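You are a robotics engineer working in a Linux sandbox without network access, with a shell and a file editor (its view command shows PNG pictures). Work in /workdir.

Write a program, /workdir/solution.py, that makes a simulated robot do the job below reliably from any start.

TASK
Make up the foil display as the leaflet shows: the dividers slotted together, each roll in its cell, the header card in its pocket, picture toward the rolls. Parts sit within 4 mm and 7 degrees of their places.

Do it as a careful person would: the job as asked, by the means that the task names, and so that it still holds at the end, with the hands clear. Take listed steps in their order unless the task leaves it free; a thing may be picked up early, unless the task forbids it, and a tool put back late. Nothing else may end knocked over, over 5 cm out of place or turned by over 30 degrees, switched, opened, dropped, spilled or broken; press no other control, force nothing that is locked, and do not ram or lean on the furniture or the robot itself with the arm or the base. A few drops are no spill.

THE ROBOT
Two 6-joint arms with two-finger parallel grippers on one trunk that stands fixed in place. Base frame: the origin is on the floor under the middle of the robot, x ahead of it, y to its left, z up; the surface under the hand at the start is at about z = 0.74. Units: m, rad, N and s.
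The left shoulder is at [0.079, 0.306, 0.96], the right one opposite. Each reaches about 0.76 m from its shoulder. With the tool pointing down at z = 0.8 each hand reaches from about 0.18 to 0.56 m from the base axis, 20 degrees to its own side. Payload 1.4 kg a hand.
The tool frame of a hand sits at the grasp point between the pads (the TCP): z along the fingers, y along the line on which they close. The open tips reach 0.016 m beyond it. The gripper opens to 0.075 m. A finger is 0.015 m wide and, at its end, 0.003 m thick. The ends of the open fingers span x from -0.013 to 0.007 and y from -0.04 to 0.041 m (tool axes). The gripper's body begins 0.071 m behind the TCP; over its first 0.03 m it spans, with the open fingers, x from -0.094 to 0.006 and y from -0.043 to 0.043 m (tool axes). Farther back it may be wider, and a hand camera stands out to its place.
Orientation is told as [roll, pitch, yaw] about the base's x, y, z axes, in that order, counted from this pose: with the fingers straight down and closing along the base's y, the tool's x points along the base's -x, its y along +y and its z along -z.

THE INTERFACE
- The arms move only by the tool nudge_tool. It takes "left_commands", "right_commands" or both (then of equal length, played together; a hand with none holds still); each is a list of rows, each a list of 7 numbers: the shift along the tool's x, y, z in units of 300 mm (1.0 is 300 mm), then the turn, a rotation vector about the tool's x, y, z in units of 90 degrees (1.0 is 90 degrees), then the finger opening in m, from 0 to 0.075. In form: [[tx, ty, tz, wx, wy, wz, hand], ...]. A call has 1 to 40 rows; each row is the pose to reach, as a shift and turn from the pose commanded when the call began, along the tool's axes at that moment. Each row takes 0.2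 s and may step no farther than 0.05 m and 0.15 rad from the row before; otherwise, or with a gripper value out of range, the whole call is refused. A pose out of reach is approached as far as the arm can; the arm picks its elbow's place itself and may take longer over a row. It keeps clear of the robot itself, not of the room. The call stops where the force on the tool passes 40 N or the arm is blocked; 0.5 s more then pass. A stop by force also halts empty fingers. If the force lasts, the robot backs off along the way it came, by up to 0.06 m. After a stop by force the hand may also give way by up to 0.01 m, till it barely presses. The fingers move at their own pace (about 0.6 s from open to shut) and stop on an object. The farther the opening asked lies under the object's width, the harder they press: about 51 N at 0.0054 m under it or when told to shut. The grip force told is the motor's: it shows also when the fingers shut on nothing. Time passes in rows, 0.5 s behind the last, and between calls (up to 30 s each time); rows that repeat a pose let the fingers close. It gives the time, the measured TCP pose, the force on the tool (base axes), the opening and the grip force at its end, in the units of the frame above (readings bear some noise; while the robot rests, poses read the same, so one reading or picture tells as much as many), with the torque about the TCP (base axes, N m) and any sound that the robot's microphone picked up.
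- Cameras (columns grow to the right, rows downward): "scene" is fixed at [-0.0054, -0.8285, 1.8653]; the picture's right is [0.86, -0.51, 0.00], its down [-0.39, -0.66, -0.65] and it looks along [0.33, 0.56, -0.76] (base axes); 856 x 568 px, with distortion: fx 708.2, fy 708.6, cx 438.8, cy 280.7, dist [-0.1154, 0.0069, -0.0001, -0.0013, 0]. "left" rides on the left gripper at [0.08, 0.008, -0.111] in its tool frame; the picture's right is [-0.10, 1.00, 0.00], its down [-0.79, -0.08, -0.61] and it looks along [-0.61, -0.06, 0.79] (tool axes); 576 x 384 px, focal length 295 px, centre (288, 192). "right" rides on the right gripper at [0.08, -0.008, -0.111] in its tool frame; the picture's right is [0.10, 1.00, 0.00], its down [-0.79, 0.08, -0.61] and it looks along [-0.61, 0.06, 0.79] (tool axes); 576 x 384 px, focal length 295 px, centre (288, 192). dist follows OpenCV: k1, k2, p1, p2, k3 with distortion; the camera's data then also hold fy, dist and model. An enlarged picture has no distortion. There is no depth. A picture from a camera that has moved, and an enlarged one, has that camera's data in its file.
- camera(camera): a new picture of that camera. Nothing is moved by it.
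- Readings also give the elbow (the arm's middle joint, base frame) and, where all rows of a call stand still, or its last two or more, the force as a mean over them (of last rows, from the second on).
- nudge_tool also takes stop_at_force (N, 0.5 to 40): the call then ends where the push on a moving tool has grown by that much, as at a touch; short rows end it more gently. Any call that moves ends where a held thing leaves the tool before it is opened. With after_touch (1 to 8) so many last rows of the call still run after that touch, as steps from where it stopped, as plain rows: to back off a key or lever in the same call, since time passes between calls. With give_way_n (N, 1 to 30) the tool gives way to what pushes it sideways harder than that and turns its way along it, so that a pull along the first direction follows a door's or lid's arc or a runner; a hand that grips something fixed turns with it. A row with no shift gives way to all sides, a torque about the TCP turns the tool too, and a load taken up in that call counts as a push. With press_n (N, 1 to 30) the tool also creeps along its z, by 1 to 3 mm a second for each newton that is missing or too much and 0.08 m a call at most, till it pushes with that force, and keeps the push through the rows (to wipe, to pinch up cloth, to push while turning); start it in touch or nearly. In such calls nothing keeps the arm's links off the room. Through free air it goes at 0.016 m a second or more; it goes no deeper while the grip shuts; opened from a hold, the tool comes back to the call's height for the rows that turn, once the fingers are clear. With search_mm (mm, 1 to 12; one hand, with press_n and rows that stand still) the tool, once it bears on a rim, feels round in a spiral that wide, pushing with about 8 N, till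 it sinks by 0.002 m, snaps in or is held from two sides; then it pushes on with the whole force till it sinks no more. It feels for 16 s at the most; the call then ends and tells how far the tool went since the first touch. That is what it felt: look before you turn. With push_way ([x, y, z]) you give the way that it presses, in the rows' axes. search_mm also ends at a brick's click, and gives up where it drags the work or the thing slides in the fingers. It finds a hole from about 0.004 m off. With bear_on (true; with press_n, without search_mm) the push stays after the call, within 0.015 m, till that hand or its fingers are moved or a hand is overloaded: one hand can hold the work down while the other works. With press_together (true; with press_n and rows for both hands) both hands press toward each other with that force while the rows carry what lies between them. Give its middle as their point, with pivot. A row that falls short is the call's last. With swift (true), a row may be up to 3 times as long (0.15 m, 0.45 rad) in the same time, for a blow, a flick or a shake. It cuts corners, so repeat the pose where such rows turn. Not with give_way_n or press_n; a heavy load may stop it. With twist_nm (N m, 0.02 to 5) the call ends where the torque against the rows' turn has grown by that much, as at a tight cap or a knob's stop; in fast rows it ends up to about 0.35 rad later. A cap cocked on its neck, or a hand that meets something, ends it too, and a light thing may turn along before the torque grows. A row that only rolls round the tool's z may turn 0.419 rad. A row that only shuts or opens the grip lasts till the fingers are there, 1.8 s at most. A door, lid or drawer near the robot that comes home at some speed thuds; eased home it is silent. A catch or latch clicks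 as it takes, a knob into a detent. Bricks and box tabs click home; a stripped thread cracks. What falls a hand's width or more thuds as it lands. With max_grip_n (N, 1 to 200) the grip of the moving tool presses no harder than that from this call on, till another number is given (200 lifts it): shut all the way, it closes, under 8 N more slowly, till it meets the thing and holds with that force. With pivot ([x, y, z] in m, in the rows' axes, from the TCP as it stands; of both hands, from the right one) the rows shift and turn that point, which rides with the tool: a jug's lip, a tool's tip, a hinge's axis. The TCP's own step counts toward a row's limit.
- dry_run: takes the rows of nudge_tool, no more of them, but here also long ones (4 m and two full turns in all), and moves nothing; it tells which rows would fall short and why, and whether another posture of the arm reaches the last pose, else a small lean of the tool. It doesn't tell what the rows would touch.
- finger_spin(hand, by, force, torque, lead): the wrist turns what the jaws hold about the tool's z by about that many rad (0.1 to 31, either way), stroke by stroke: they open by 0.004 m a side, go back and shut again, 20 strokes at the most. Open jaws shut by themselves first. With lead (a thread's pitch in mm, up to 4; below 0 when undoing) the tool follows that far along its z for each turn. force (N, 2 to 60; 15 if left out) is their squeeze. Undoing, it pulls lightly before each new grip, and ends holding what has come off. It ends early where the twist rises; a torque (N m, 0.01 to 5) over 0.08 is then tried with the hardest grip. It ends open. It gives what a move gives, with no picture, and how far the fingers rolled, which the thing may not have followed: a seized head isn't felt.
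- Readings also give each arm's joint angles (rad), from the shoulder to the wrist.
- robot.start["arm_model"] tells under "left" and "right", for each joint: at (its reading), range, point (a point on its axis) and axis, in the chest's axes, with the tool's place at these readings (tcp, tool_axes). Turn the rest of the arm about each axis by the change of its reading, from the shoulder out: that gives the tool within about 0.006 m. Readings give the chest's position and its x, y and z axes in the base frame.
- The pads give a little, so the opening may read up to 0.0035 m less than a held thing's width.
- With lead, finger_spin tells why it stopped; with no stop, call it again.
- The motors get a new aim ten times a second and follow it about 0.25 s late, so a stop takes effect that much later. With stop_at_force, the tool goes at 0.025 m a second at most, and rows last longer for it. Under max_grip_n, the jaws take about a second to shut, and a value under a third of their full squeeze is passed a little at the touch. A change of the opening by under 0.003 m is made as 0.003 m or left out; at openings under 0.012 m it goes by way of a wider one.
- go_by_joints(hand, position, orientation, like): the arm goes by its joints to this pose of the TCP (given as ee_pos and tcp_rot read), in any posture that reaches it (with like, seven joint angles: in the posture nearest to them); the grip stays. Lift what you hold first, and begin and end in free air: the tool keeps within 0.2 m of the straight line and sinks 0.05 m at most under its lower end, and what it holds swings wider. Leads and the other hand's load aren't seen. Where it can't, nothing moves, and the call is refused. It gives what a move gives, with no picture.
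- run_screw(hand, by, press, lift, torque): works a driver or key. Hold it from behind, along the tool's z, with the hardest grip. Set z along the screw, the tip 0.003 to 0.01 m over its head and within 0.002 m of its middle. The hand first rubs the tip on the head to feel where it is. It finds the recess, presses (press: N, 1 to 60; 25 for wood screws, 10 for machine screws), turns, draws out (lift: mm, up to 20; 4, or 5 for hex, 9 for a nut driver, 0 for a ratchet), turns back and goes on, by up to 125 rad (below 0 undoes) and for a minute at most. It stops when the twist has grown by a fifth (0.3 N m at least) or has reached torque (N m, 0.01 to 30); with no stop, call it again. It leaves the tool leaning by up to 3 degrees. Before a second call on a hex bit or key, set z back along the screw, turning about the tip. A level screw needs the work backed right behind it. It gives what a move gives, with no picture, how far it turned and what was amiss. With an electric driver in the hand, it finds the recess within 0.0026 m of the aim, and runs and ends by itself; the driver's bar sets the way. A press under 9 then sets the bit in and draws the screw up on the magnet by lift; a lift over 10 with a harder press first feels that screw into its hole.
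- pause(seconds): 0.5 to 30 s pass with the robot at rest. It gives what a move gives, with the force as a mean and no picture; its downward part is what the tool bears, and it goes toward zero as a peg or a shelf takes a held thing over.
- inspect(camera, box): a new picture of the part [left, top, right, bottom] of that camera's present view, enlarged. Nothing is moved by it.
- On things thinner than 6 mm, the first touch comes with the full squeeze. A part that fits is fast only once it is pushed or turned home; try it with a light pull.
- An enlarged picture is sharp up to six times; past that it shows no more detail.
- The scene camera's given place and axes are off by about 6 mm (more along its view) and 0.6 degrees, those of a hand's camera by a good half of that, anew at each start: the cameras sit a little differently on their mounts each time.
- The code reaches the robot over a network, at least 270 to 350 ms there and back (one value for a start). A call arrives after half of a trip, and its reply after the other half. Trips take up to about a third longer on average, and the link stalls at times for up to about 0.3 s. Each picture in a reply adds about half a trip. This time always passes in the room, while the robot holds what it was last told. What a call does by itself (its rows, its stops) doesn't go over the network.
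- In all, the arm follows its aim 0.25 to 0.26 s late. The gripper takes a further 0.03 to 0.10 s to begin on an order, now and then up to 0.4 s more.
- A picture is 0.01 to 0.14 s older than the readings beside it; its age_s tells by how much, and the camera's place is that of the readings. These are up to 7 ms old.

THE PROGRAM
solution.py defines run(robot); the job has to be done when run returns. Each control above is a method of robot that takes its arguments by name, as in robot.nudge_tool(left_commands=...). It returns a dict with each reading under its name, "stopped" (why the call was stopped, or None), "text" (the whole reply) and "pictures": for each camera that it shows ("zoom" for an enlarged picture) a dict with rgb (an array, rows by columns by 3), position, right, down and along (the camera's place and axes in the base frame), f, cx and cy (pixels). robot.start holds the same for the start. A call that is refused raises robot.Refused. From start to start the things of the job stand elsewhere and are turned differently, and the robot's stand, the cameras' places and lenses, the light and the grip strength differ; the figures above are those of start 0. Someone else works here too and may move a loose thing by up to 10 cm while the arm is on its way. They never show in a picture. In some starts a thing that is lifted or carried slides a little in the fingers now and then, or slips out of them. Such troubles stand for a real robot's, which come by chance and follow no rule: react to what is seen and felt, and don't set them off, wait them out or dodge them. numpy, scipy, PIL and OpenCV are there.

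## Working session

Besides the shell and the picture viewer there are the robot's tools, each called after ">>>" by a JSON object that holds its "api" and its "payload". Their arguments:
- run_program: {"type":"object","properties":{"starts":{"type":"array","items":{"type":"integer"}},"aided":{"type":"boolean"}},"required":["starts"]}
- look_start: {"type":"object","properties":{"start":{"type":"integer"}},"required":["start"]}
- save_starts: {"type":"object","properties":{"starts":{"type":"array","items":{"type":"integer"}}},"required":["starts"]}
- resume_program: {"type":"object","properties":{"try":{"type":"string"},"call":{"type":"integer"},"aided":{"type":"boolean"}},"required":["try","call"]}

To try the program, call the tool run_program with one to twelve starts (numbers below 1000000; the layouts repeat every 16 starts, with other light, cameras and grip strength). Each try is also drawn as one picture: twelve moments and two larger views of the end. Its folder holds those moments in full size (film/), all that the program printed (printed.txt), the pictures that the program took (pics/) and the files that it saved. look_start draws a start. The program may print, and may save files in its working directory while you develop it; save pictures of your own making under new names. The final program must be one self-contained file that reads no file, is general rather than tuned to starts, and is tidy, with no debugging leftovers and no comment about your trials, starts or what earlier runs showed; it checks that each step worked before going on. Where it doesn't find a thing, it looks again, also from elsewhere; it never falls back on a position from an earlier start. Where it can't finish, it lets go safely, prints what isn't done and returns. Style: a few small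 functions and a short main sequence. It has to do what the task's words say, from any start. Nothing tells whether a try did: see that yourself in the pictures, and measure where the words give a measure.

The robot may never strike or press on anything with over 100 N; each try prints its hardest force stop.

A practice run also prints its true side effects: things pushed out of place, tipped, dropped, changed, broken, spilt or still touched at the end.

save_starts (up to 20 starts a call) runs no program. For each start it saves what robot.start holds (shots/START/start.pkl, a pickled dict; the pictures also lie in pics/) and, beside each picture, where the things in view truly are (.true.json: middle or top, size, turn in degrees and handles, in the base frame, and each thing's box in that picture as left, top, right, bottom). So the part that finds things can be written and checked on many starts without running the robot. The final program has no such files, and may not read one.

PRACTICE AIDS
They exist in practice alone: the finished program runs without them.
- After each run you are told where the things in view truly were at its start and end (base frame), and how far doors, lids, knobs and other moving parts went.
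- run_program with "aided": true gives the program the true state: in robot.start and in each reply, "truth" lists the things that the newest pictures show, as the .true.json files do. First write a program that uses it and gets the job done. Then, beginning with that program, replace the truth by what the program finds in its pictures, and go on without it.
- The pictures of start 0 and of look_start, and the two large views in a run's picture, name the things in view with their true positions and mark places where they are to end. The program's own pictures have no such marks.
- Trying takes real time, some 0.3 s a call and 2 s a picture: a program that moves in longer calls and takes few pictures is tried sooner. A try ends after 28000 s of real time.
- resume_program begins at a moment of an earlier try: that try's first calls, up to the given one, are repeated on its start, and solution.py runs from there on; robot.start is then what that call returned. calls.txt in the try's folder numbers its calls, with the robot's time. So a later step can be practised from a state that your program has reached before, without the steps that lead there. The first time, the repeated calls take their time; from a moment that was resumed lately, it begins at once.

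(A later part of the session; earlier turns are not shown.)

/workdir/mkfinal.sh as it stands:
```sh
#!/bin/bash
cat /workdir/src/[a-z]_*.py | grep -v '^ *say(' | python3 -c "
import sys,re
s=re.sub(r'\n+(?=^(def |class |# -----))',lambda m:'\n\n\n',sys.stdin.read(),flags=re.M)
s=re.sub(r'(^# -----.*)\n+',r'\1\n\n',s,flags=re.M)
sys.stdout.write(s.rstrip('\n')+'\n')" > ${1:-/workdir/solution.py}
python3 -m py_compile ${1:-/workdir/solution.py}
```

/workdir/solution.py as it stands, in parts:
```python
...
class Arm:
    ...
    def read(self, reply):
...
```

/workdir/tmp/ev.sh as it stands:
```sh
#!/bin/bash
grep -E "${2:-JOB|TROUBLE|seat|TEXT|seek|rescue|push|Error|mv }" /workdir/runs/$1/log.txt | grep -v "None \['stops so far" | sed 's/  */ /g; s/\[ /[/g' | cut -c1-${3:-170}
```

>>> {"api": "run_program", "payload": {"starts": [26,29], "aided": true}}

```text
start 26: the program ran to its end; ended at 940 s after 495 calls; force stops 0; side effects: none; picture: runs/064_start26/film.png
truly, at the start (base frame, m): display box middle [0.528, -0.066, 0.762], turned -111.0 degrees; slotted divider middle [0.44, 0.171, 0.766], turned -68.0 degrees; slotted divider middle [0.482, 0.188, 0.766], turned -68.0 degrees; slotted divider middle [0.523, 0.205, 0.766], turned -68.0 degrees; slotted divider middle [0.565, 0.222, 0.766], turned -68.0 degrees; header card middle [0.604, 0.238, 0.821], turned -68.0 degrees; gold foil roll middle [0.471, -0.374, 0.772], turned -63.0 degrees; silver foil roll middle [0.296, -0.11, 0.772], turned -81.0 degrees; orange foil roll middle [0.59, -0.272, 0.772], turned -84.0 degrees; red foil roll middle [0.351, -0.363, 0.772], turned -92.0 degrees; pink foil roll middle [0.54, -0.196, 0.772], turned -93.0 degrees; purple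 foil roll middle [0.534, -0.265, 0.772], turned -97.0 degrees; blue foil roll middle [0.357, -0.199, 0.772], turned -98.0 degrees; green foil roll middle [0.435, -0.287, 0.772], turned -74.0 degrees; black foil roll middle [0.461, -0.195, 0.772], turned -98.0 degrees; small letter t block middle [0.37, 0.49, 0.752], turned -98.0 degrees
truly, at the end (base frame, m): display box middle [0.438, -0.023, 0.762], turned -57.0 degrees; slotted divider middle [0.452, -0.014, 0.764], turned -58.0 degrees; slotted divider middle [0.416, -0.036, 0.764], turned -57.0 degrees; slotted divider middle [0.445, -0.043, 0.764], turned 32.0 degrees; slotted divider middle [0.422, -0.007, 0.764], turned 33.0 degrees; header card middle [0.553, 0.217, 0.821], turned -68.0 degrees; gold foil roll middle [0.471, -0.374, 0.772], turned -63.0 degrees; silver foil roll middle [0.296, -0.11, 0.772], turned -81.0 degrees; orange foil roll middle [0.59, -0.272, 0.772], turned -84.0 degrees; red foil roll middle [0.351, -0.363, 0.772], turned -92.0 degrees; pink foil roll middle [0.54, -0.196, 0.772], turned -93.0 degrees; purple foil roll middle [0.534, -0.265, 0.772], turned -97.0 degrees; blue foil roll middle [0.357, -0.199, 0.772], turned -98.0 degrees; green foil roll middle [0.435, -0.287, 0.772], turned -74.0 degrees; black foil roll middle [0.461, -0.195, 0.772], turned -98.0 degrees; small letter t block middle [0.37, 0.49, 0.752], turned -98.0 degrees
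Trying again: let go on purpose.
Trying again: let go on purpose.
Trying again: let go on purpose.
Trying again: let go on purpose.

start 29: the program ran to its end; ended at 971 s after 491 calls; force stops 0; side effects: none; picture: runs/064_start29/film.png
truly, at the start (base frame, m): display box middle [0.513, -0.01, 0.762], turned -119.0 degrees; slotted divider middle [0.446, 0.204, 0.766], turned -86.0 degrees; slotted divider middle [0.491, 0.207, 0.766], turned -86.0 degrees; slotted divider middle [0.536, 0.21, 0.766], turned -86.0 degrees; slotted divider middle [0.58, 0.213, 0.766], turned -86.0 degrees; header card middle [0.623, 0.216, 0.821], turned -86.0 degrees; gold foil roll middle [0.536, -0.339, 0.772], turned -91.0 degrees; silver foil roll middle [0.405, -0.149, 0.772], turned -120.0 degrees; orange foil roll middle [0.687, -0.249, 0.772], turned -120.0 degrees; red foil roll middle [0.438, -0.306, 0.772], turned -109.0 degrees; pink foil roll middle [0.618, -0.208, 0.772], turned -63.0 degrees; purple foil roll middle [0.543, -0.224, 0.772], turned -89.0 degrees; blue foil roll middle [0.336, -0.135, 0.772], turned -67.0 degrees; green foil roll middle [0.619, -0.3, 0.772], turned -119.0 degrees; black foil roll middle [0.54, -0.168, 0.772], turned -95.0 degrees; small letter t block middle [0.42, 0.54, 0.752], turned -98.0 degrees
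truly, at the end (base frame, m): display box middle [0.434, 0.04, 0.762], turned -75.0 degrees; slotted divider middle [0.45, 0.045, 0.764], turned -75.0 degrees; slotted divider middle [0.409, 0.034, 0.764], turned -75.0 degrees; slotted divider middle [0.435, 0.019, 0.764], turned 15.0 degrees; slotted divider middle [0.423, 0.061, 0.764], turned 15.0 degrees; header card middle [0.532, 0.212, 0.821], turned -87.0 degrees; gold foil roll middle [0.536, -0.339, 0.772], turned -91.0 degrees; silver foil roll middle [0.405, -0.149, 0.772], turned -120.0 degrees; orange foil roll middle [0.687, -0.249, 0.772], turned -120.0 degrees; red foil roll middle [0.438, -0.306, 0.772], turned -109.0 degrees; pink foil roll middle [0.618, -0.208, 0.772], turned -63.0 degrees; purple foil roll middle [0.543, -0.224, 0.772], turned -89.0 degrees; blue foil roll middle [0.336, -0.135, 0.772], turned -67.0 degrees; green foil roll middle [0.619, -0.3, 0.772], turned -119.0 degrees; black foil roll middle [0.54, -0.168, 0.772], turned -95.0 degrees; slotted rest middle [0.442, 0.206, 0.749], turned -87.0 degrees
Trying again: let go on purpose.
Trying again: let go on purpose.
Trying again: let go on purpose.
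Trying again: let go on purpose.
```

```bash
cd /workdir && cp tmp/final_v1.py solution.py; for r in runs/064*; do echo == $r; tmp/ev.sh $(basename $r) "DROP|TROUBLE|seat|Error|seek" 150 | grep -v purpose | head -22; done
```

```text
== runs/064_start26
[116] DROP divider 1 box w 0.0
[133] seat divider 1 0.24 [-0.5 0.3 3.3 -0.2 -0.6 -0.1]
[162] seek upright divider 1 box 0.86 [445.2 -12.1 780.5] [-0.2 -15.4 -0.5] [('slotted d', array([447., -11., 780.]), -61.0, 16)]
[194] seat divider 1 0.70 [-0.5 -0.8 0.2 -0.2 -0.1 -0.1]
[212] DROP divider 2 box w 0.0
[229] seat divider 2 0.20 [0.3 0.2 2.4 -0. 0.6 0. ]
[258] seek upright divider 2 box 0.92 [409. -30.2 780.3] [-0.8 15.4 0.6] [('slotted d', array([410., -30., 780.]), -60.0, 15)]
[293] seat divider 2 0.67 [-0.3 -0.5 -0.6 -1.2 -0. 0.2]
[311] DROP divider 3 box w 0.0
[328] seat divider 3 0.29 [0. -0.3 -2.4 0.2 -0.2 -0.1]
[357] seek upright divider 3 box 0.96 [442. -40.8 787.3] [0.2 7.9 0.6] [('slotted d', array([442., -40., 787.]), 31.0, 172)]
[396] seat divider 3 0.76 [-0.2 0.6 0.2 -0.3 0.1 0.3]
[415] DROP divider 4 box w 0.0
[432] seat divider 4 0.36 [-0.1 0.2 -3.2 -0.2 0.7 0.2]
[461] seek upright divider 4 box 0.95 [418.9 -7.1 787.5] [0.1 7.9 0.9] [('slotted d', array([420., -6., 787.]), 33.0, 172)]
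[493] seat divider 4 0.84 [-0.2 0.5 0.2 -0.2 0. -0.1]
== runs/064_start29
[119] DROP divider 1 box w 0.0
[136] seat divider 1 0.23 [0.3 0.2 -2.3 -0.2 1.3 -0.1]
[165] seek upright divider 1 box 0.86 [440.7 35.8 780.8] [-0. -15.8 -0.2] [('slotted d', array([442., 35., 780.]), -74.0, 16)]
[197] seat divider 1 0.83 [-0.1 -0.7 0.2 -0.6 -0.2 -0.1]
[215] DROP divider 2 box w 0.0
[232] seat divider 2 0.32 [0.2 -0.3 -1. -0.1 1.6 -0.2]
[261] seek upright divider 2 box 0.87 [400.3 30.3 780.4] [0.3 -15.2 -1.7] [('slotted d', array([402., 29., 780.]), -76.0, 16)]
[293] seat divider 2 0.79 [-0.2 -0.3 0. -0.2 -0.1 0.1]
[311] DROP divider 3 box w 0.0
[328] seat divider 3 0.59 [0. -0.5 -1.1 1.6 0.5 1. ]
[357] seek upright divider 3 box 0.95 [425.3 15.9 788.1] [0.1 8.3 0.7] [('slotted d', array([426., 14., 788.]), 16.0, 172)]
[392] seat divider 3 0.92 [-0.3 0.7 0.1 -0.5 0. 0.3]
[411] DROP divider 4 box w 0.0
[428] seat divider 4 0.17 [0. -0.1 -1.7 0.1 -1. 0.3]
[457] seek upright divider 4 box 0.94 [419.4 61. 787.6] [0.1 8.2 1. ] [('slotted d', array([421., 59., 787.]), 17.0, 172)]
[489] seat divider 4 0.96 [-0.7 -0.6 0.6 -1.6 0.3 0.3]
```

```bash
cd /workdir && rm -rf tmp/src_v10 && cp -r src tmp/src_v10 && ./mkfinal.sh && cp solution.py tmp/final_v2.py && wc -l solution.py && awk 'length>120' solution.py | wc -l && grep -n -E "say\(|truth|pickle|open\(|_STATE" solution.py; cd tmp && python3 - <<'EOF'
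import ast,builtins,runpy
src=open('../solution.py').read();ns=runpy.run_path('../solution.py');tree=ast.parse(src)
import symtable
def walk(t):
    for s in t.get_symbols():
        if s.is_global() and s.is_referenced() and s.get_name() not in ns and not hasattr(builtins,s.get_name()): print('undefined',t.get_name(),s.get_name())
    for c in t.get_children(): walk(c)
walk(symtable.symtable(src,'s','exec'))
import re
for n in ast.walk(tree):
    if isinstance(n,ast.FunctionDef) and n.name not in('run','__init__') and len(re.findall(r'\b'+n.name+r'\b',src))<2: print('unused',n.name)
print('checked')
EOF
```

```text
1612 solution.py
0
checked
```

>>> {"api": "run_program", "payload": {"starts": [113,114,115,116,117,118]}}

```text
start 113: the program ran to its end; ended at 1452 s after 748 calls; force stops 0; side effects: none; picture: runs/065_start113/film.png
truly, at the start (base frame, m): display box middle [0.526, -0.031, 0.762], turned -114.0 degrees; slotted divider middle [0.435, 0.19, 0.766], turned -54.0 degrees; slotted divider middle [0.471, 0.217, 0.766], turned -54.0 degrees; slotted divider middle [0.508, 0.243, 0.766], turned -54.0 degrees; slotted divider middle [0.544, 0.269, 0.766], turned -54.0 degrees; header card middle [0.579, 0.294, 0.821], turned -54.0 degrees; gold foil roll middle [0.506, -0.324, 0.772], turned -88.0 degrees; silver foil roll middle [0.365, -0.143, 0.772], turned -69.0 degrees; orange foil roll middle [0.584, -0.217, 0.772], turned -105.0 degrees; red foil roll middle [0.309, -0.217, 0.772], turned -106.0 degrees; pink foil roll middle [0.534, -0.158, 0.772], turned -95.0 degrees; purple foil roll middle [0.518, -0.239, 0.772], turned -127.0 degrees; blue foil roll middle [0.433, -0.252, 0.772], turned -114.0 degrees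; green foil roll middle [0.611, -0.342, 0.772], turned -98.0 degrees; black foil roll middle [0.463, -0.163, 0.772], turned -95.0 degrees; slotted rest middle [0.508, 0.243, 0.749], turned -54.0 degrees
truly, at the end (base frame, m): display box middle [0.514, -0.047, 0.762], turned -113.0 degrees; slotted divider middle [0.529, -0.053, 0.764], turned -113.0 degrees; slotted divider middle [0.49, -0.036, 0.764], turned -113.0 degrees; slotted divider middle [0.501, -0.064, 0.764], turned -23.0 degrees; slotted divider middle [0.518, -0.025, 0.764], turned -24.0 degrees; header card middle [0.572, -0.071, 0.819], turned -113.0 degrees; gold foil roll middle [0.566, -0.025, 0.776], turned -59.0 degrees; silver foil roll middle [0.549, -0.06, 0.776], turned -73.0 degrees; orange foil roll middle [0.53, -0.102, 0.776], turned -89.0 degrees; red foil roll middle [0.527, -0.004, 0.776], turned -121.0 degrees; pink foil roll middle [0.51, -0.046, 0.776], turned -88.0 degrees; purple foil roll middle [0.492, -0.084, 0.776], turned -114.0 degrees; blue foil roll middle [0.487, 0.012, 0.776], turned -85.0 degrees; green foil roll middle [0.471, -0.027, 0.776], turned -72.0 degrees; black foil roll middle [0.453, -0.066, 0.776], turned -89.0 degrees; slotted rest middle [0.509, 0.244, 0.749], turned -55.0 degrees
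Trying again: something slipped from the right hand.
The display is made up.

start 114: the program ran to its end; ended at 2315 s after 1258 calls; force stops 0; side effects: none; picture: runs/065_start114/film.png
truly, at the start (base frame, m): display box middle [0.492, -0.02, 0.762], turned -126.0 degrees; slotted divider middle [0.465, 0.206, 0.766], turned -98.0 degrees; slotted divider middle [0.509, 0.2, 0.766], turned -98.0 degrees; slotted divider middle [0.554, 0.193, 0.766], turned -98.0 degrees; slotted divider middle [0.598, 0.187, 0.766], turned -98.0 degrees; header card middle [0.64, 0.181, 0.821], turned -98.0 degrees; gold foil roll middle [0.519, -0.313, 0.772], turned -112.0 degrees; silver foil roll middle [0.355, -0.126, 0.772], turned -119.0 degrees; orange foil roll middle [0.616, -0.237, 0.772], turned -83.0 degrees; red foil roll middle [0.328, -0.201, 0.772], turned -96.0 degrees; pink foil roll middle [0.666, -0.041, 0.772], turned -101.0 degrees; purple foil roll middle [0.423, -0.161, 0.772], turned -110.0 degrees; blue foil roll middle [0.384, -0.243, 0.772], turned -95.0 degrees; green foil roll middle [0.594, -0.331, 0.772], turned -54.0 degrees; black foil roll middle [0.643, -0.138, 0.772], turned -58.0 degrees; small letter t block middle [0.42, 0.54, 0.752], turned -98.0 degrees
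truly, at the end (base frame, m): display box middle [0.481, -0.028, 0.762], turned -125.0 degrees; slotted divider middle [0.495, -0.037, 0.764], turned -125.0 degrees; slotted divider middle [0.46, -0.012, 0.764], turned -125.0 degrees; slotted divider middle [0.465, -0.042, 0.764], turned -35.0 degrees; slotted divider middle [0.49, -0.007, 0.764], turned -35.0 degrees; header card middle [0.624, 0.174, 0.821], turned -99.0 degrees; gold foil roll middle [0.538, -0.014, 0.776], turned -100.0 degrees; silver foil roll middle [0.512, -0.049, 0.776], turned -140.0 degrees; orange foil roll middle [0.486, -0.085, 0.776], turned -79.0 degrees; red foil roll middle [0.503, 0.009, 0.776], turned -103.0 degrees; pink foil roll middle [0.477, -0.027, 0.776], turned -104.0 degrees; purple foil roll middle [0.452, -0.06, 0.776], turned -125.0 degrees; blue foil roll middle [0.469, 0.034, 0.776], turned -55.0 degrees; green foil roll middle [0.442, -0.001, 0.776], turned -38.0 degrees; black foil roll middle [0.698, -0.062, 0.772], turned -55.0 degrees; slotted rest middle [0.54, 0.188, 0.749], turned -99.0 degrees
Trying again: something slipped from the right hand.
Trying again: the fingers missed the black roll.
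Trying again: the black roll is not to be seen.
Trying again: the black roll is not to be seen.
Trying again: the black roll is not to be seen.
Trying again: the black roll is not to be seen.
Trying again: the black roll is not to be seen.
Stopped: the black roll could not be put in.
Not put in: black roll, header card.

start 115: the program ran to its end; ended at 1449 s after 732 calls; force stops 0; side effects: none; picture: runs/065_start115/film.png
truly, at the start (base frame, m): display box middle [0.493, 0.035, 0.762], turned -63.0 degrees; slotted divider middle [0.455, 0.201, 0.766], turned -70.0 degrees; slotted divider middle [0.498, 0.216, 0.766], turned -70.0 degrees; slotted divider middle [0.54, 0.231, 0.766], turned -70.0 degrees; slotted divider middle [0.583, 0.246, 0.766], turned -70.0 degrees; header card middle [0.623, 0.26, 0.821], turned -70.0 degrees; gold foil roll middle [0.5, -0.251, 0.772], turned -115.0 degrees; silver foil roll middle [0.396, -0.11, 0.772], turned -94.0 degrees; orange foil roll middle [0.678, -0.136, 0.772], turned -95.0 degrees; red foil roll middle [0.416, -0.269, 0.772], turned -76.0 degrees; pink foil roll middle [0.601, -0.165, 0.772], turned -125.0 degrees; purple foil roll middle [0.529, -0.166, 0.772], turned -87.0 degrees; blue foil roll middle [0.414, -0.205, 0.772], turned -98.0 degrees; green foil roll middle [0.699, -0.232, 0.772], turned -110.0 degrees; black foil roll middle [0.46, -0.094, 0.772], turned -81.0 degrees; small letter t block middle [0.42, 0.59, 0.752], turned -98.0 degrees
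truly, at the end (base frame, m): display box middle [0.467, 0.034, 0.762], turned -53.0 degrees; slotted divider middle [0.48, 0.044, 0.764], turned -54.0 degrees; slotted divider middle [0.447, 0.019, 0.764], turned -54.0 degrees; slotted divider middle [0.475, 0.015, 0.764], turned 37.0 degrees; slotted divider middle [0.451, 0.049, 0.764], turned 35.0 degrees; header card middle [0.52, 0.074, 0.819], turned -53.0 degrees; gold foil roll middle [0.473, 0.091, 0.776], turned -39.0 degrees; silver foil roll middle [0.497, 0.056, 0.776], turned -41.0 degrees; orange foil roll middle [0.522, 0.021, 0.776], turned -43.0 degrees; red foil roll middle [0.44, 0.065, 0.776], turned 2.0 degrees; pink foil roll middle [0.463, 0.033, 0.776], turned -55.0 degrees; purple foil roll middle [0.487, -0.002, 0.776], turned -21.0 degrees; blue foil roll middle [0.405, 0.042, 0.776], turned -30.0 degrees; green foil roll middle [0.429, 0.01, 0.776], turned -41.0 degrees; black foil roll middle [0.455, -0.029, 0.776], turned -47.0 degrees; slotted rest middle [0.534, 0.224, 0.749], turned -72.0 degrees
The display is made up.

start 116: the program ran to its end; ended at 1460 s after 730 calls; force stops 0; side effects: none; picture: runs/065_start116/film.png
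truly, at the start (base frame, m): display box middle [0.5, 0.023, 0.762], turned -116.0 degrees; slotted divider middle [0.405, 0.233, 0.766], turned -84.0 degrees; slotted divider middle [0.45, 0.238, 0.766], turned -84.0 degrees; slotted divider middle [0.494, 0.243, 0.766], turned -84.0 degrees; slotted divider middle [0.539, 0.248, 0.766], turned -84.0 degrees; header card middle [0.581, 0.252, 0.821], turned -84.0 degrees; gold foil roll middle [0.491, -0.253, 0.772], turned -106.0 degrees; silver foil roll middle [0.403, -0.125, 0.772], turned -118.0 degrees; orange foil roll middle [0.574, -0.194, 0.772], turned -74.0 degrees; red foil roll middle [0.293, -0.217, 0.772], turned -63.0 degrees; pink foil roll middle [0.562, -0.127, 0.772], turned -83.0 degrees; purple foil roll middle [0.499, -0.164, 0.772], turned -99.0 degrees; blue foil roll middle [0.421, -0.21, 0.772], turned -52.0 degrees; green foil roll middle [0.566, -0.295, 0.772], turned -81.0 degrees; black foil roll middle [0.475, -0.11, 0.772], turned -90.0 degrees; small letter t block middle [0.37, 0.59, 0.752], turned -98.0 degrees
truly, at the end (base frame, m): display box middle [0.499, 0.023, 0.762], turned -105.0 degrees; slotted divider middle [0.515, 0.02, 0.764], turned -105.0 degrees; slotted divider middle [0.474, 0.03, 0.764], turned -105.0 degrees; slotted divider middle [0.489, 0.004, 0.764], turned -15.0 degrees; slotted divider middle [0.5, 0.045, 0.764], turned -15.0 degrees; header card middle [0.56, 0.007, 0.819], turned -105.0 degrees; gold foil roll middle [0.548, 0.055, 0.776], turned -81.0 degrees; silver foil roll middle [0.537, 0.015, 0.776], turned -115.0 degrees; orange foil roll middle [0.523, -0.029, 0.776], turned -59.0 degrees; red foil roll middle [0.506, 0.066,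 0.776], turned -82.0 degrees; pink foil roll middle [0.495, 0.025, 0.776], turned -71.0 degrees; purple foil roll middle [0.486, -0.015, 0.776], turned -35.0 degrees; blue foil roll middle [0.466, 0.077, 0.776], turned -34.0 degrees; green foil roll middle [0.453, 0.034, 0.776], turned -50.0 degrees; black foil roll middle [0.441, -0.006, 0.776], turned -82.0 degrees; slotted rest middle [0.487, 0.239, 0.749], turned -84.0 degrees
The display is made up.

start 117: the program ran to its end; ended at 1437 s after 738 calls; force stops 0; side effects: none; picture: runs/065_start117/film.png
truly, at the start (base frame, m): display box middle [0.532, 0.051, 0.762], turned -79.0 degrees; slotted divider middle [0.438, 0.202, 0.766], turned -64.0 degrees; slotted divider middle [0.478, 0.222, 0.766], turned -64.0 degrees; slotted divider middle [0.519, 0.242, 0.766], turned -64.0 degrees; slotted divider middle [0.559, 0.262, 0.766], turned -64.0 degrees; header card middle [0.597, 0.28, 0.821], turned -64.0 degrees; gold foil roll middle [0.5, -0.304, 0.772], turned -88.0 degrees; silver foil roll middle [0.543, -0.071, 0.772], turned -71.0 degrees; orange foil roll middle [0.607, -0.217, 0.772], turned -70.0 degrees; red foil roll middle [0.406, -0.304, 0.772], turned -91.0 degrees; pink foil roll middle [0.474, -0.093, 0.772], turned -119.0 degrees; purple foil roll middle [0.414, -0.174, 0.772], turned -64.0 degrees; blue foil roll middle [0.329, -0.123, 0.772], turned -94.0 degrees; green foil roll middle [0.594, -0.363, 0.772], turned -114.0 degrees; black foil roll middle [0.612, -0.072, 0.772], turned -62.0 degrees; small letter t block middle [0.42, 0.54, 0.752], turned -98.0 degrees
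truly, at the end (base frame, m): display box middle [0.521, 0.056, 0.762], turned -79.0 degrees; slotted divider middle [0.538, 0.058, 0.764], turned -80.0 degrees; slotted divider middle [0.496, 0.052, 0.764], turned -80.0 degrees; slotted divider middle [0.52, 0.034, 0.764], turned 8.0 degrees; slotted divider middle [0.513, 0.076, 0.764], turned 10.0 degrees; header card middle [0.584, 0.068, 0.819], turned -79.0 degrees; gold foil roll middle [0.55, 0.103, 0.776], turned -32.0 degrees; silver foil roll middle [0.558, 0.063, 0.776], turned -46.0 degrees; orange foil roll middle [0.566, 0.019, 0.776], turned -21.0 degrees; red foil roll middle [0.511, 0.096, 0.776], turned -36.0 degrees; pink foil roll middle [0.519, 0.054, 0.776], turned -94.0 degrees; purple foil roll middle [0.524, 0.013, 0.776], turned -34.0 degrees; blue foil roll middle [0.467, 0.089, 0.776], turned -70.0 degrees; green foil roll middle [0.477, 0.048, 0.776], turned -51.0 degrees; black foil roll middle [0.483, 0.007, 0.776], turned -28.0 degrees; slotted rest middle [0.515, 0.234, 0.749], turned -65.0 degrees
Trying again: the box is not where it was.
The display is made up.

start 118: the program ran to its end; ended at 1465 s after 756 calls; force stops 0; side effects: none; picture: runs/065_start118/film.png
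truly, at the start (base frame, m): display box middle [0.436, 0.02, 0.762], turned -124.0 degrees; slotted divider middle [0.391, 0.29, 0.766], turned -93.0 degrees; slotted divider middle [0.436, 0.287, 0.766], turned -93.0 degrees; slotted divider middle [0.481, 0.285, 0.766], turned -93.0 degrees; slotted divider middle [0.526, 0.282, 0.766], turned -93.0 degrees; header card middle [0.568, 0.28, 0.821], turned -93.0 degrees; gold foil roll middle [0.455, -0.321, 0.772], turned -66.0 degrees; silver foil roll middle [0.292, -0.115, 0.772], turned -105.0 degrees; orange foil roll middle [0.55, -0.245, 0.772], turned -89.0 degrees; red foil roll middle [0.302, -0.19, 0.772], turned -59.0 degrees; pink foil roll middle [0.571, -0.179, 0.772], turned -100.0 degrees; purple foil roll middle [0.385, -0.136, 0.772], turned -68.0 degrees; blue foil roll middle [0.35, -0.255, 0.772], turned -79.0 degrees; green foil roll middle [0.567, -0.316, 0.772], turned -102.0 degrees; black foil roll middle [0.481, -0.184, 0.772], turned -116.0 degrees; slotted rest middle [0.481, 0.285, 0.749], turned -93.0 degrees
truly, at the end (base frame, m): display box middle [0.427, 0.046, 0.762], turned -109.0 degrees; slotted divider middle [0.443, 0.041, 0.764], turned -109.0 degrees; slotted divider middle [0.402, 0.055, 0.764], turned -109.0 degrees; slotted divider middle [0.416, 0.028, 0.764], turned -18.0 degrees; slotted divider middle [0.43, 0.068, 0.764], turned -20.0 degrees; header card middle [0.487, 0.025, 0.819], turned -109.0 degrees; gold foil roll middle [0.478, 0.074, 0.776], turned -37.0 degrees; silver foil roll middle [0.464, 0.035, 0.776], turned -127.0 degrees; orange foil roll middle [0.447, -0.008, 0.776], turned -59.0 degrees; red foil roll middle [0.438, 0.089, 0.776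], turned -79.0 degrees; pink foil roll middle [0.425, 0.047, 0.776], turned -88.0 degrees; purple foil roll middle [0.408, 0.009, 0.776], turned -69.0 degrees; blue foil roll middle [0.397, 0.102, 0.776], turned -61.0 degrees; green foil roll middle [0.383, 0.062, 0.776], turned -74.0 degrees; black foil roll middle [0.369, 0.021, 0.776], turned -111.0 degrees; slotted rest middle [0.453, 0.286, 0.749], turned -94.0 degrees
Trying again: the red roll is not to be seen.
The display is made up.
```

```bash
cd /workdir; ls runs | tail -12; ls runs/065_start114; cat runs/065_start114/printed.txt; wc -l runs/065_start114/calls.txt; ls runs/065_start114/pics | wc -l
```

```text
062_start29
063_start26
063_start27
063_start29
064_start26
064_start29
065_start113
065_start114
065_start115
065_start116
065_start117
065_start118
calls.txt
film
film.png
pics
printed.txt
solution.py
Trying again: something slipped from the right hand.
Trying again: the fingers missed the black roll.
Trying again: the black roll is not to be seen.
Trying again: the black roll is not to be seen.
Trying again: the black roll is not to be seen.
Trying again: the black roll is not to be seen.
Trying again: the black roll is not to be seen.
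Stopped: the black roll could not be put in.
Not put in: black roll, header card.
1258 runs/065_start114/calls.txt
810
```

```bash
cd /workdir; wc -l src/*; cat src/f_plan.py
```

```text
   77 src/a_geometry.py
  293 src/b_vision.py
  118 src/c_search.py
  245 src/d_arm.py
  152 src/e_bench.py
  329 src/f_plan.py
  314 src/g_work.py
   54 src/h_job.py
   41 src/z_main.py
 1623 total


def look_around(bench, near):
    """Views of the table from one place after another, the nearest first."""
    places = ((400, -200), (540, -150), (540, -330), (330, -330), (330, -80), (580, 0), (450, -450),
              (380, 130), (500, 270))
    for x, y in sorted(places, key=lambda place: norm(np.subtract(place, near))):
        yield view_of(bench, np.array([x, y, TABLE + 64]), 380)


def view_of(bench, target, distance, turn=0):
    """A view of the target by the hand on whose side it lies, steep where the robot's stand would hide it."""
    arm = bench.left if target[1] > 40 else bench.right
    arm.partner.park()
    arm.opening = 75
    arm.travel(arm.vantage(target, distance, arm.azimuth(target) + turn, min(10 + abs(turn) / 3, target[0] / 4 - 70)))
    return bench.look(arm)


def survey(bench):
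    """Finds the rolls that stand on the table."""
    best = {roll: 0.15 for roll in bench.rolls if roll.holder is None}
    for roll in best:
        roll.put(None)
    for view in itertools.islice(look_around(bench, (430, -220)), 7):
        for roll, (score, where) in zip(bench.rolls, spot_rolls(view, (230, 800, -520, 160))):
            if score > best.get(roll, np.inf):
                best[roll] = score
                roll.put(where)
        if min(best.values(), default=1) > 0.45:
            return


def seek(bench, roll, near):
    """Finds a roll however it lies: first by its colour, then by its edges as seen from two sides."""
    roll.put(None)
    tried = []
    for view in look_around(bench, near):
        for spot in stray_spots(view, stray_colour(view, roll, bench.scene())):
            if all(norm(spot - old) > 50 for old in tried):
                tried.append(spot)
                views = [view_of(bench, spot, 300, turn) for turn in (-40, 40)]
                colours = [stray_colour(view, roll, bench.scene()) for view in views]
                where, share = max((fit(views, [(roll, pose(*-roll.middle))], guess @ pose(*roll.middle),
                                        (5, 5, 5, 8, 8, 8), bench.scene(), tries=4)
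                                    for guess in stray_poses(views, colours, roll, spot)), key=lambda result: result[1])
                say('seek', roll.name, spot, '%.2f' % share, where[:3, 3], where[:3, 2] * 10, truth(roll.name.split()[0]))
                if share > 0.5:
                    return roll.put(where @ pose(*-roll.middle))


def find(bench, arm, base, turns=(0,)):
    """Takes new looks at the box or the rest, near where it is thought to be; gives them in one frame."""
    target, views = base.pose[:3, 3] + [0, 0, 20], []
    arm.opening = 75
    for turn in turns:
        arm.travel(arm.vantage(target, 380, arm.azimuth(target) + turn, 20))
        views.append(bench.look(arm, apply(base.pose, 1.5 * base.corners)))
        where = sight(bench, views[-1], base, base.pose, (12, 12, 5, 1.5, 1.5, 6))
        if len(views) == 1:
            base.put(levelled(where))
        views[-1].camera = base.pose @ inv(where) @ views[-1].camera
    return views


def seek_upright(bench, part, seat):
    """Finds a fallen flat part that still stands, however askew, near its seat in the box or its slot in the rest."""
    options, top = [], pose(z=part.corners[-1, 2] - 2)
    for base, place in ((bench.box, seat), (bench.rest, bench.slots[part])):
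        hunt(bench, bench.left, base)
        views, others = find(bench, bench.left, base, (0, 30, -30)), bench.scene(part)
        flats = [body for body, _ in others if body in bench.slots]
        for step in np.random.default_rng(0).normal([0, 0, 15, 0, 0, 0], [5, 10, 12, 14, 10, 3], (40, 6)):
            where, share = fit(views, [(part, inv(top))], base.pose @ place @ from_step(step) @ top,
                               (6, 10, 10, 12, 8, 4), others, enough=0.9, tries=2)
            if where[2, 2] > 0.75 and all(flat.distance([where[:3, 3]]) > 4 for flat in flats):
                options.append((share, where @ inv(top), base))
                say('   upright', base.name, '%.2f' % share, step_between(base.pose @ place, where @ inv(top)))
    share, where, base = max(options, key=lambda option: option[0], default=(0, None, None))
    say('seek upright', part.name, base and base.name, '%.2f' % share, base and apply(where, part.middle), base and step_between(bench.box.pose @ seat, where)[3:], [t for t in truth('divider') if t[1][2] not in (764, 766)])
    if share > 0.7:
        part.put(where, base)


# ---------------------------------------------------------------- planning

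ROLL_OPENING, ROLL_GRIP, CARD_GRIP, SLOT_PLAY = 54, 37, 95, 7


def fingers_at(x, y, z, yaw=0, tilt=20):
    """The tool pose that has its fingertips at this point."""
    return hand_pose(x, y, z, yaw, tilt) @ pose(z=-16)


class Job:
    """How a part goes into the box.

    seat is its pose in the box and grip the tool's pose on the part. The other poses count from
    the seat: the part is first looked at in entry, is steered to within play of start, and then
    goes through the stages, after each of which it has to be seen within leeway of its way.
    """

    def __init__(self, part, arm, seat, grip, entry, start, play, stages, leeway):
        self.part, self.arm, self.seat, self.grip = part, arm, seat, grip
        self.entry, self.start, self.play, self.stages = entry, start, play, stages
        self.leeway, self.is_done = leeway, False

    def can_seat(self, box, span=503):
        steps = (np.eye(4), pose(z=13) @ self.entry)
        return all(self.arm.reaches(box @ self.seat @ step @ self.grip, span) for step in steps)


def on_corner(corner, x, y, z, lean):
    """The pose of a flat part that leans, with its lowest corner at x, y, z."""
    return pose(x, y, z, pitch=lean * np.sign(corner)) @ pose(-corner)


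def divider_job(bench, index):
    """One corner dips in first and is drawn against the wall, so that the other end clears the far wall."""
    aside = PITCH / 2 * (-1) ** index
    seat = pose(MIDDLE + aside, 0, FLOOR, yaw=-90) if index < 2 else pose(MIDDLE, -aside, FLOOR)
    way = [on_corner(-62, x, 0, z, lean) for x, z, lean in (
        (-60.5, 35 if index < 2 else 41, 4), (-60.5, 29, 4), (-66, 28, 4), (-65.5, 22.5, 4), (-62.5, 20, 1.5))]
    stages = [way[1:], [pose(z=10)], [pose(z=-1)]]
    return Job(bench.dividers[index], bench.left, seat, fingers_at(0, 0, 18), pose(z=15) @ way[0],
               way[0], 1.1, stages, (5, 4, 3.5))


def roll_job(bench, index):
    """The roll is held by its upper half, and slides the last of the way by itself."""
    seat = pose(MIDDLE + PITCH * (1 - index // 3), PITCH * (1 - index % 3), FLOOR, yaw=45)
    return Job(bench.rolls[index], bench.right, seat, fingers_at(0, 0, ROLL_GRIP, tilt=40), pose(z=73),
               pose(z=43), 1.1, [[pose(z=30)], [pose(z=21)]], (12, 12, 6))


def card_job(bench):
    """One corner is led to the pocket's tall back wall and down it, and is then drawn against the pocket's end."""
    way = [on_corner(61.5, *place) for place in (
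        (55, -3.7, 43, 3.5), (54, -3.7, 33, 3.5), (54, 3.5, 32.5, 3.5), (56, 4.5, 30, 3.5), (57, 2, 26, 3.5),
        (67, 1.5, 27, 3.5), (66, 1, 22.5, 3.5), (63.5, 0.5, 19, 1))]
    stages = [way[1:3], way[3:5], way[5:], [pose(z=-1)]]
    return Job(bench.card, bench.left, pose(64.8, 0, FLOOR, yaw=-90), fingers_at(0, 0, CARD_GRIP, tilt=25),
               pose(0, 12, 8) @ way[0], way[0], 1.9, stages, (6, 5.5, 3.5))


def list_jobs(bench):
    """The leaflet's steps."""
    return ([divider_job(bench, index) for index in range(4)] + [roll_job(bench, index) for index in range(9)]
            + [card_job(bench)])


def above(thing, where, grip, gap):
    """The gripping pose, raised till the fingertips are gap above the top of a thing that stands there."""
    depth = apply(where, thing.corners)[:, 2].max() - apply(where @ grip, [0, 0, 16])[2]
    return pose(z=depth + gap) @ where @ grip


def can_take(arm, thing, where, grip, span=503):
    return arm.reaches(where @ grip, span) and arm.reaches(above(thing, where, grip, 20), span)


def plan_rest(bench, job):
    """The place, along its own length, to which the rest has to be drawn for the card to be in reach."""
    for pull, tilt in sorted(itertools.product(range(0, 200, 10), (25, 20, 10, 0)), key=lambda p: p[0] - 3 * p[1]):
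        where, job.grip = levelled(bench.rest.pose) @ pose(-pull), fingers_at(0, 0, CARD_GRIP, tilt=tilt)
        on_table = apply(where, bench.rest.corners)[:, 0].min() > 225
        if on_table and can_take(job.arm, job.part, where @ job.part.place, job.grip, 490):
            return where
    raise Trouble("the header card cannot be brought within reach")


def plan_box(bench, jobs, others, turns):
    """The cheapest way for the box, past the other things, to a place at which all these jobs are in reach."""
    start = levelled(bench.box.pose)
    points = np.vstack([apply(thing.pose, thing.points[::3]) for thing in others])
    steps = [(np.array(step), norm(np.multiply(step, [1, 1, 2])))
             for step in itertools.product((-10, 0, 10), (-10, 0, 10), turns)]
    queue, ways = [(0, (0, 0, 0), None)], {None: []}
    while queue:
        cost, move, last = heapq.heappop(queue)
        if move in ways:
            continue
        where = pose(*move[:2]) @ start @ pose(yaw=move[2])
        ways[move] = ways[last] + [where]
        outside = np.abs(apply(inv(where), points)[:, :2]) - bench.box.corners[-1, :2]
        room = (norm(np.maximum(outside, 0), axis=1) + np.minimum(outside.max(1), 0)).min()
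        if room > 15 and all(job.can_seat(where, 488) for job in reversed(jobs)):
            return ways[move]
        if where[0, 3] > 345 and -20 <= move[2] <= 60 and cost < 700:
            for step, length in steps:
                heapq.heappush(queue, (cost + length * (1 + np.exp((15 - room) / 5)), tuple(move + step), move))
    raise Trouble("the box cannot be brought within reach")


def room_for(points, things):
    """How far, up to 10 mm, the points stay from the things and the table."""
    near = [thing for thing in things if norm(thing.pose[:2, 3] - points[:, :2].mean(0)) < 280]
    return min([thing.distance(points) for thing in near] + [points[:, 2].min() - TABLE, 10])


def plan_drag(bench, jobs):
    """An empty hand, what it holds the box by (a wall, or a full box's middle roll), its grip, and its way."""
    box, sides = bench.box, [side for side in (1, -1) if bench.rolls[4 - side].holder is not bench.box]
    others = [other for other in bench.things() if box not in (other, other.holder)]
    thing, way = box if sides else bench.rolls[4], plan_box(bench, jobs, others, (-5, 0, 5) if sides else [0])
    holds = [(-48, 64.6 * side, 16, 0) for side in sides] or [(0, 0, 52, -90), (0, 0, 52, 0)]
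    places, options = [where @ inv(box.pose) @ thing.pose for where in way], []
    for arm, tilt, hold in itertools.product((bench.left, bench.right), (25, 18, 40, 10), holds):
        grip, hand = fingers_at(*hold, tilt), hand_points(22)
        reached = list(itertools.takewhile(lambda place: can_take(arm, thing, place, grip, 505), places))
        if arm.opening and len(reached) > 1:
            room = min(room_for(apply(place @ grip, hand), others) for place in reached[::3] + reached[-1:])
            options.append((room + 10 * len(reached) / len(way), arm, thing, grip, way[:len(reached)]))
    if not options:
        raise Trouble("the box is out of reach")
    return max(options, key=lambda option: option[0])[1:]


def plan_roll(bench, job):
    """Sets the job's grip, and turns the round roll's frame, so that the hand has reach and room."""
    roll, arm, box, hand = job.part, job.arm, levelled(bench.box.pose), hand_points(ROLL_OPENING)
    others, options = [thing for thing in bench.things() if thing is not roll], []
    for tilt in range(20, 56, 5):
        job.grip = fingers_at(0, 0, ROLL_GRIP, tilt=tilt)
        at_seat = apply(box @ job.seat @ job.stages[-1][-1] @ job.grip, hand)
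        room = room_for(at_seat, [thing for thing in others if thing.is_round and thing.holder is None])
        for turn in range(-70, 71, 10) if job.can_seat(box, 495) else ():
            where = pose(*roll.pose[:2, 3], TABLE, arm.azimuth(roll.pose[:, 3]) + turn)
            if can_take(arm, roll, where, job.grip, 497):
                lens = above(roll, where, job.grip, 27) @ arm.mount[:, 3]
                view = room_for(np.linspace(lens[:3], apply(where, roll.middle), 20), others)
                clear = min(room, room_for(apply(where @ job.grip, hand), others))
                merit = clear + 0.1 * view - 0.25 * tilt - 0.04 * abs(turn)
                options.append((merit, job.grip, where))
    if not options:
        raise Trouble(f"the {roll.name} is out of reach")
    _, job.grip, where = max(options, key=lambda option: option[0])
    roll.put(where)


def plan_flat(bench, job):
    """Turns the job's grip about the fingertips till the hand reaches both the flat part and its seat."""
    grip = job.grip
    for turn in (0, 8, -8, 16, -16, 24):
        job.grip = grip @ pose(z=16, pitch=turn) @ pose(z=-16)
        if can_take(job.arm, job.part, job.part.pose, job.grip, 508) and job.can_seat(levelled(bench.box.pose), 508):
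            return
    job.grip = grip
    raise Trouble(f"the {job.part.name} is out of reach")


def standing_tilt(grip):
    """The tool's tilt at which a roll, held by its sides in that grip, stands upright."""
    return (bearing(grip[2, [2, 0]]) + 90) % 180 - 90


def plan_rescue(bench, roll):
    """The arm, opening and grip with which to take a fallen roll, and the tilt at which it then stands, if any."""
    middle, axis = apply(roll.pose, roll.middle), roll.pose[:3, 2] * np.sign(roll.pose[2, 2])
    others, options = [thing for thing in bench.things() if thing is not roll], []
    for arm, turn, tilt, along in itertools.product((bench.right, bench.left), range(-112, 113, 4),
                                                    (-35, -15, 0, 15, 30, 50), (0, 18)):
        tool = hand_pose(*middle + along * axis, arm.azimuth(middle) + turn, tilt) @ pose(z=-11)
        grip, skew = inv(roll.pose) @ tool, abs(axis @ tool[:3, 1])
        opening = ROLL_OPENING if skew < 0.036 else 75 if skew > 0.995 and not along else None
        if opening and can_take(arm, roll, roll.pose, grip, 500):
            upright = standing_tilt(grip) if opening < 75 and -44 < standing_tilt(grip) < 59 else None
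            room = min(room_for(apply(tool, hand_points(opening)), others), 6)
            merit = room + 4 * (upright is not None) - 0.15 * along - 0.01 * abs(turn) - 5 * skew * (opening < 75)
            options.append((merit, arm, opening, grip, upright))
    if not options:
        raise Trouble(f"the {roll.name} lies out of reach")
    return max(options, key=lambda option: option[0])[1:]


def plan_set_down(bench, arm, roll, grip, upright):
    """The tool pose that sets a held roll on the nearest roomy spot, upright or else lying."""
    others, hand = [thing for thing in bench.things() if thing is not roll], hand_points(75)
    tilt = upright
    if upright is None:
        tilt = (bearing(inv(grip)[[2, 0], 2]) % 180 - 90) * (abs(grip[2, 1]) < 0.5)
    options = []
    for x, y, turn in itertools.product(range(310, 500, 30), range(-400, 121, 30), range(-100, 101, 25)):
        tool = hand_pose(x, y, 0, arm.azimuth([x, y]) + turn, tilt)
        tool[2, 3] = TABLE + 2 - apply(tool @ inv(grip), roll.points)[:, 2].min()
        if all(arm.reaches(pose(z=lift) @ tool, 495) for lift in (0, 80)):
            spot = np.array([[x, y, TABLE + 25]])
            gap = min(min(thing.distance(spot) for thing in others), 75 if upright is not None else 130)
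            options.append((gap - 0.1 * norm((tool - roll.pose)[:2, 3]) - 0.05 * abs(turn), tool))
    for _, tool in sorted(options, key=lambda option: -option[0]):
        if room_for(apply(tool, hand), others) > 3:
            return tool
    raise Trouble(f"there is no room to stand the {roll.name} up")


def push_stances(bench, base, way):
    """Openings and tool poses for a push along x on a wall at x = 0: with both fingertips, or the side of one."""
    height, lean = (8, 0) if base is bench.rest else (22, 15)
    sideways = [(6, pose(-9, 0, height, pitch=-lean) @ fingers_at(0, 0, 0, yaw, tilt))
                for tilt in (15, 0) for yaw in (-90, 90)]
    if base is bench.rest:
        return sideways
    return [(50, fingers_at(-7, 0, 24, tilt=tilt)) for tilt in (45, 35, 25)] + sideways * int(way == 0)


def strokes(bench, base, gap):
    """The pushes that would narrow the gap, the best first: the base's new pose, the opening and the tool's stops."""
    sideways = abs(gap[1]) > 22 or gap[0] < 22 and base is bench.box
    for axis, aside in itertools.product((1, 0) if sideways else (0,), (0, -10, 10, -20, 20)):
        shift = np.copysign(max(abs(gap[axis]), 20), gap[axis]) * np.eye(2)[axis]
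        turn = np.clip(gap[5], -0.35 * norm(shift), 0.35 * norm(shift))
        goal, way = base.pose @ pose(*shift, yaw=turn), bearing(shift)
        wall = pose(MIDDLE * axis, yaw=way) @ pose(-base.corners[:, axis].max(), aside - 40 * turn / norm(shift))
        for opening, stance in push_stances(bench, base, way):
            start, touch = base.pose @ wall @ pose(-15) @ stance, wall @ stance
            yield goal, opening, [pose(z=60) @ start, start, base.pose @ touch, pose(z=3) @ goal @ touch]


def plan_push(bench, base, gap):
    """A stroke that meets nothing else, the header card least of all, and the arm for it."""
    others = [thing for thing in bench.things() if base not in (thing, thing.holder) or thing is bench.card]
    for (goal, opening, stops), arm in itertools.product(strokes(bench, base, gap), (bench.left, bench.right)):
        if arm.opening and all(arm.reaches(stop) for stop in stops):
            room = min(room_for(apply(stop, hand_points(opening)), others) for stop in stops[:3])
            loose = [thing for thing in others if thing.holder is not base]
            passes = room_for(apply(goal @ pose(z=10), base.points), loose) > 5
            if room > (8 if base is bench.box else 4) and passes and "would meet" not in arm.hindrance(stops):
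                return arm, opening, stops, goal
    raise Trouble(f"the {base.name} cannot be pushed back")
```

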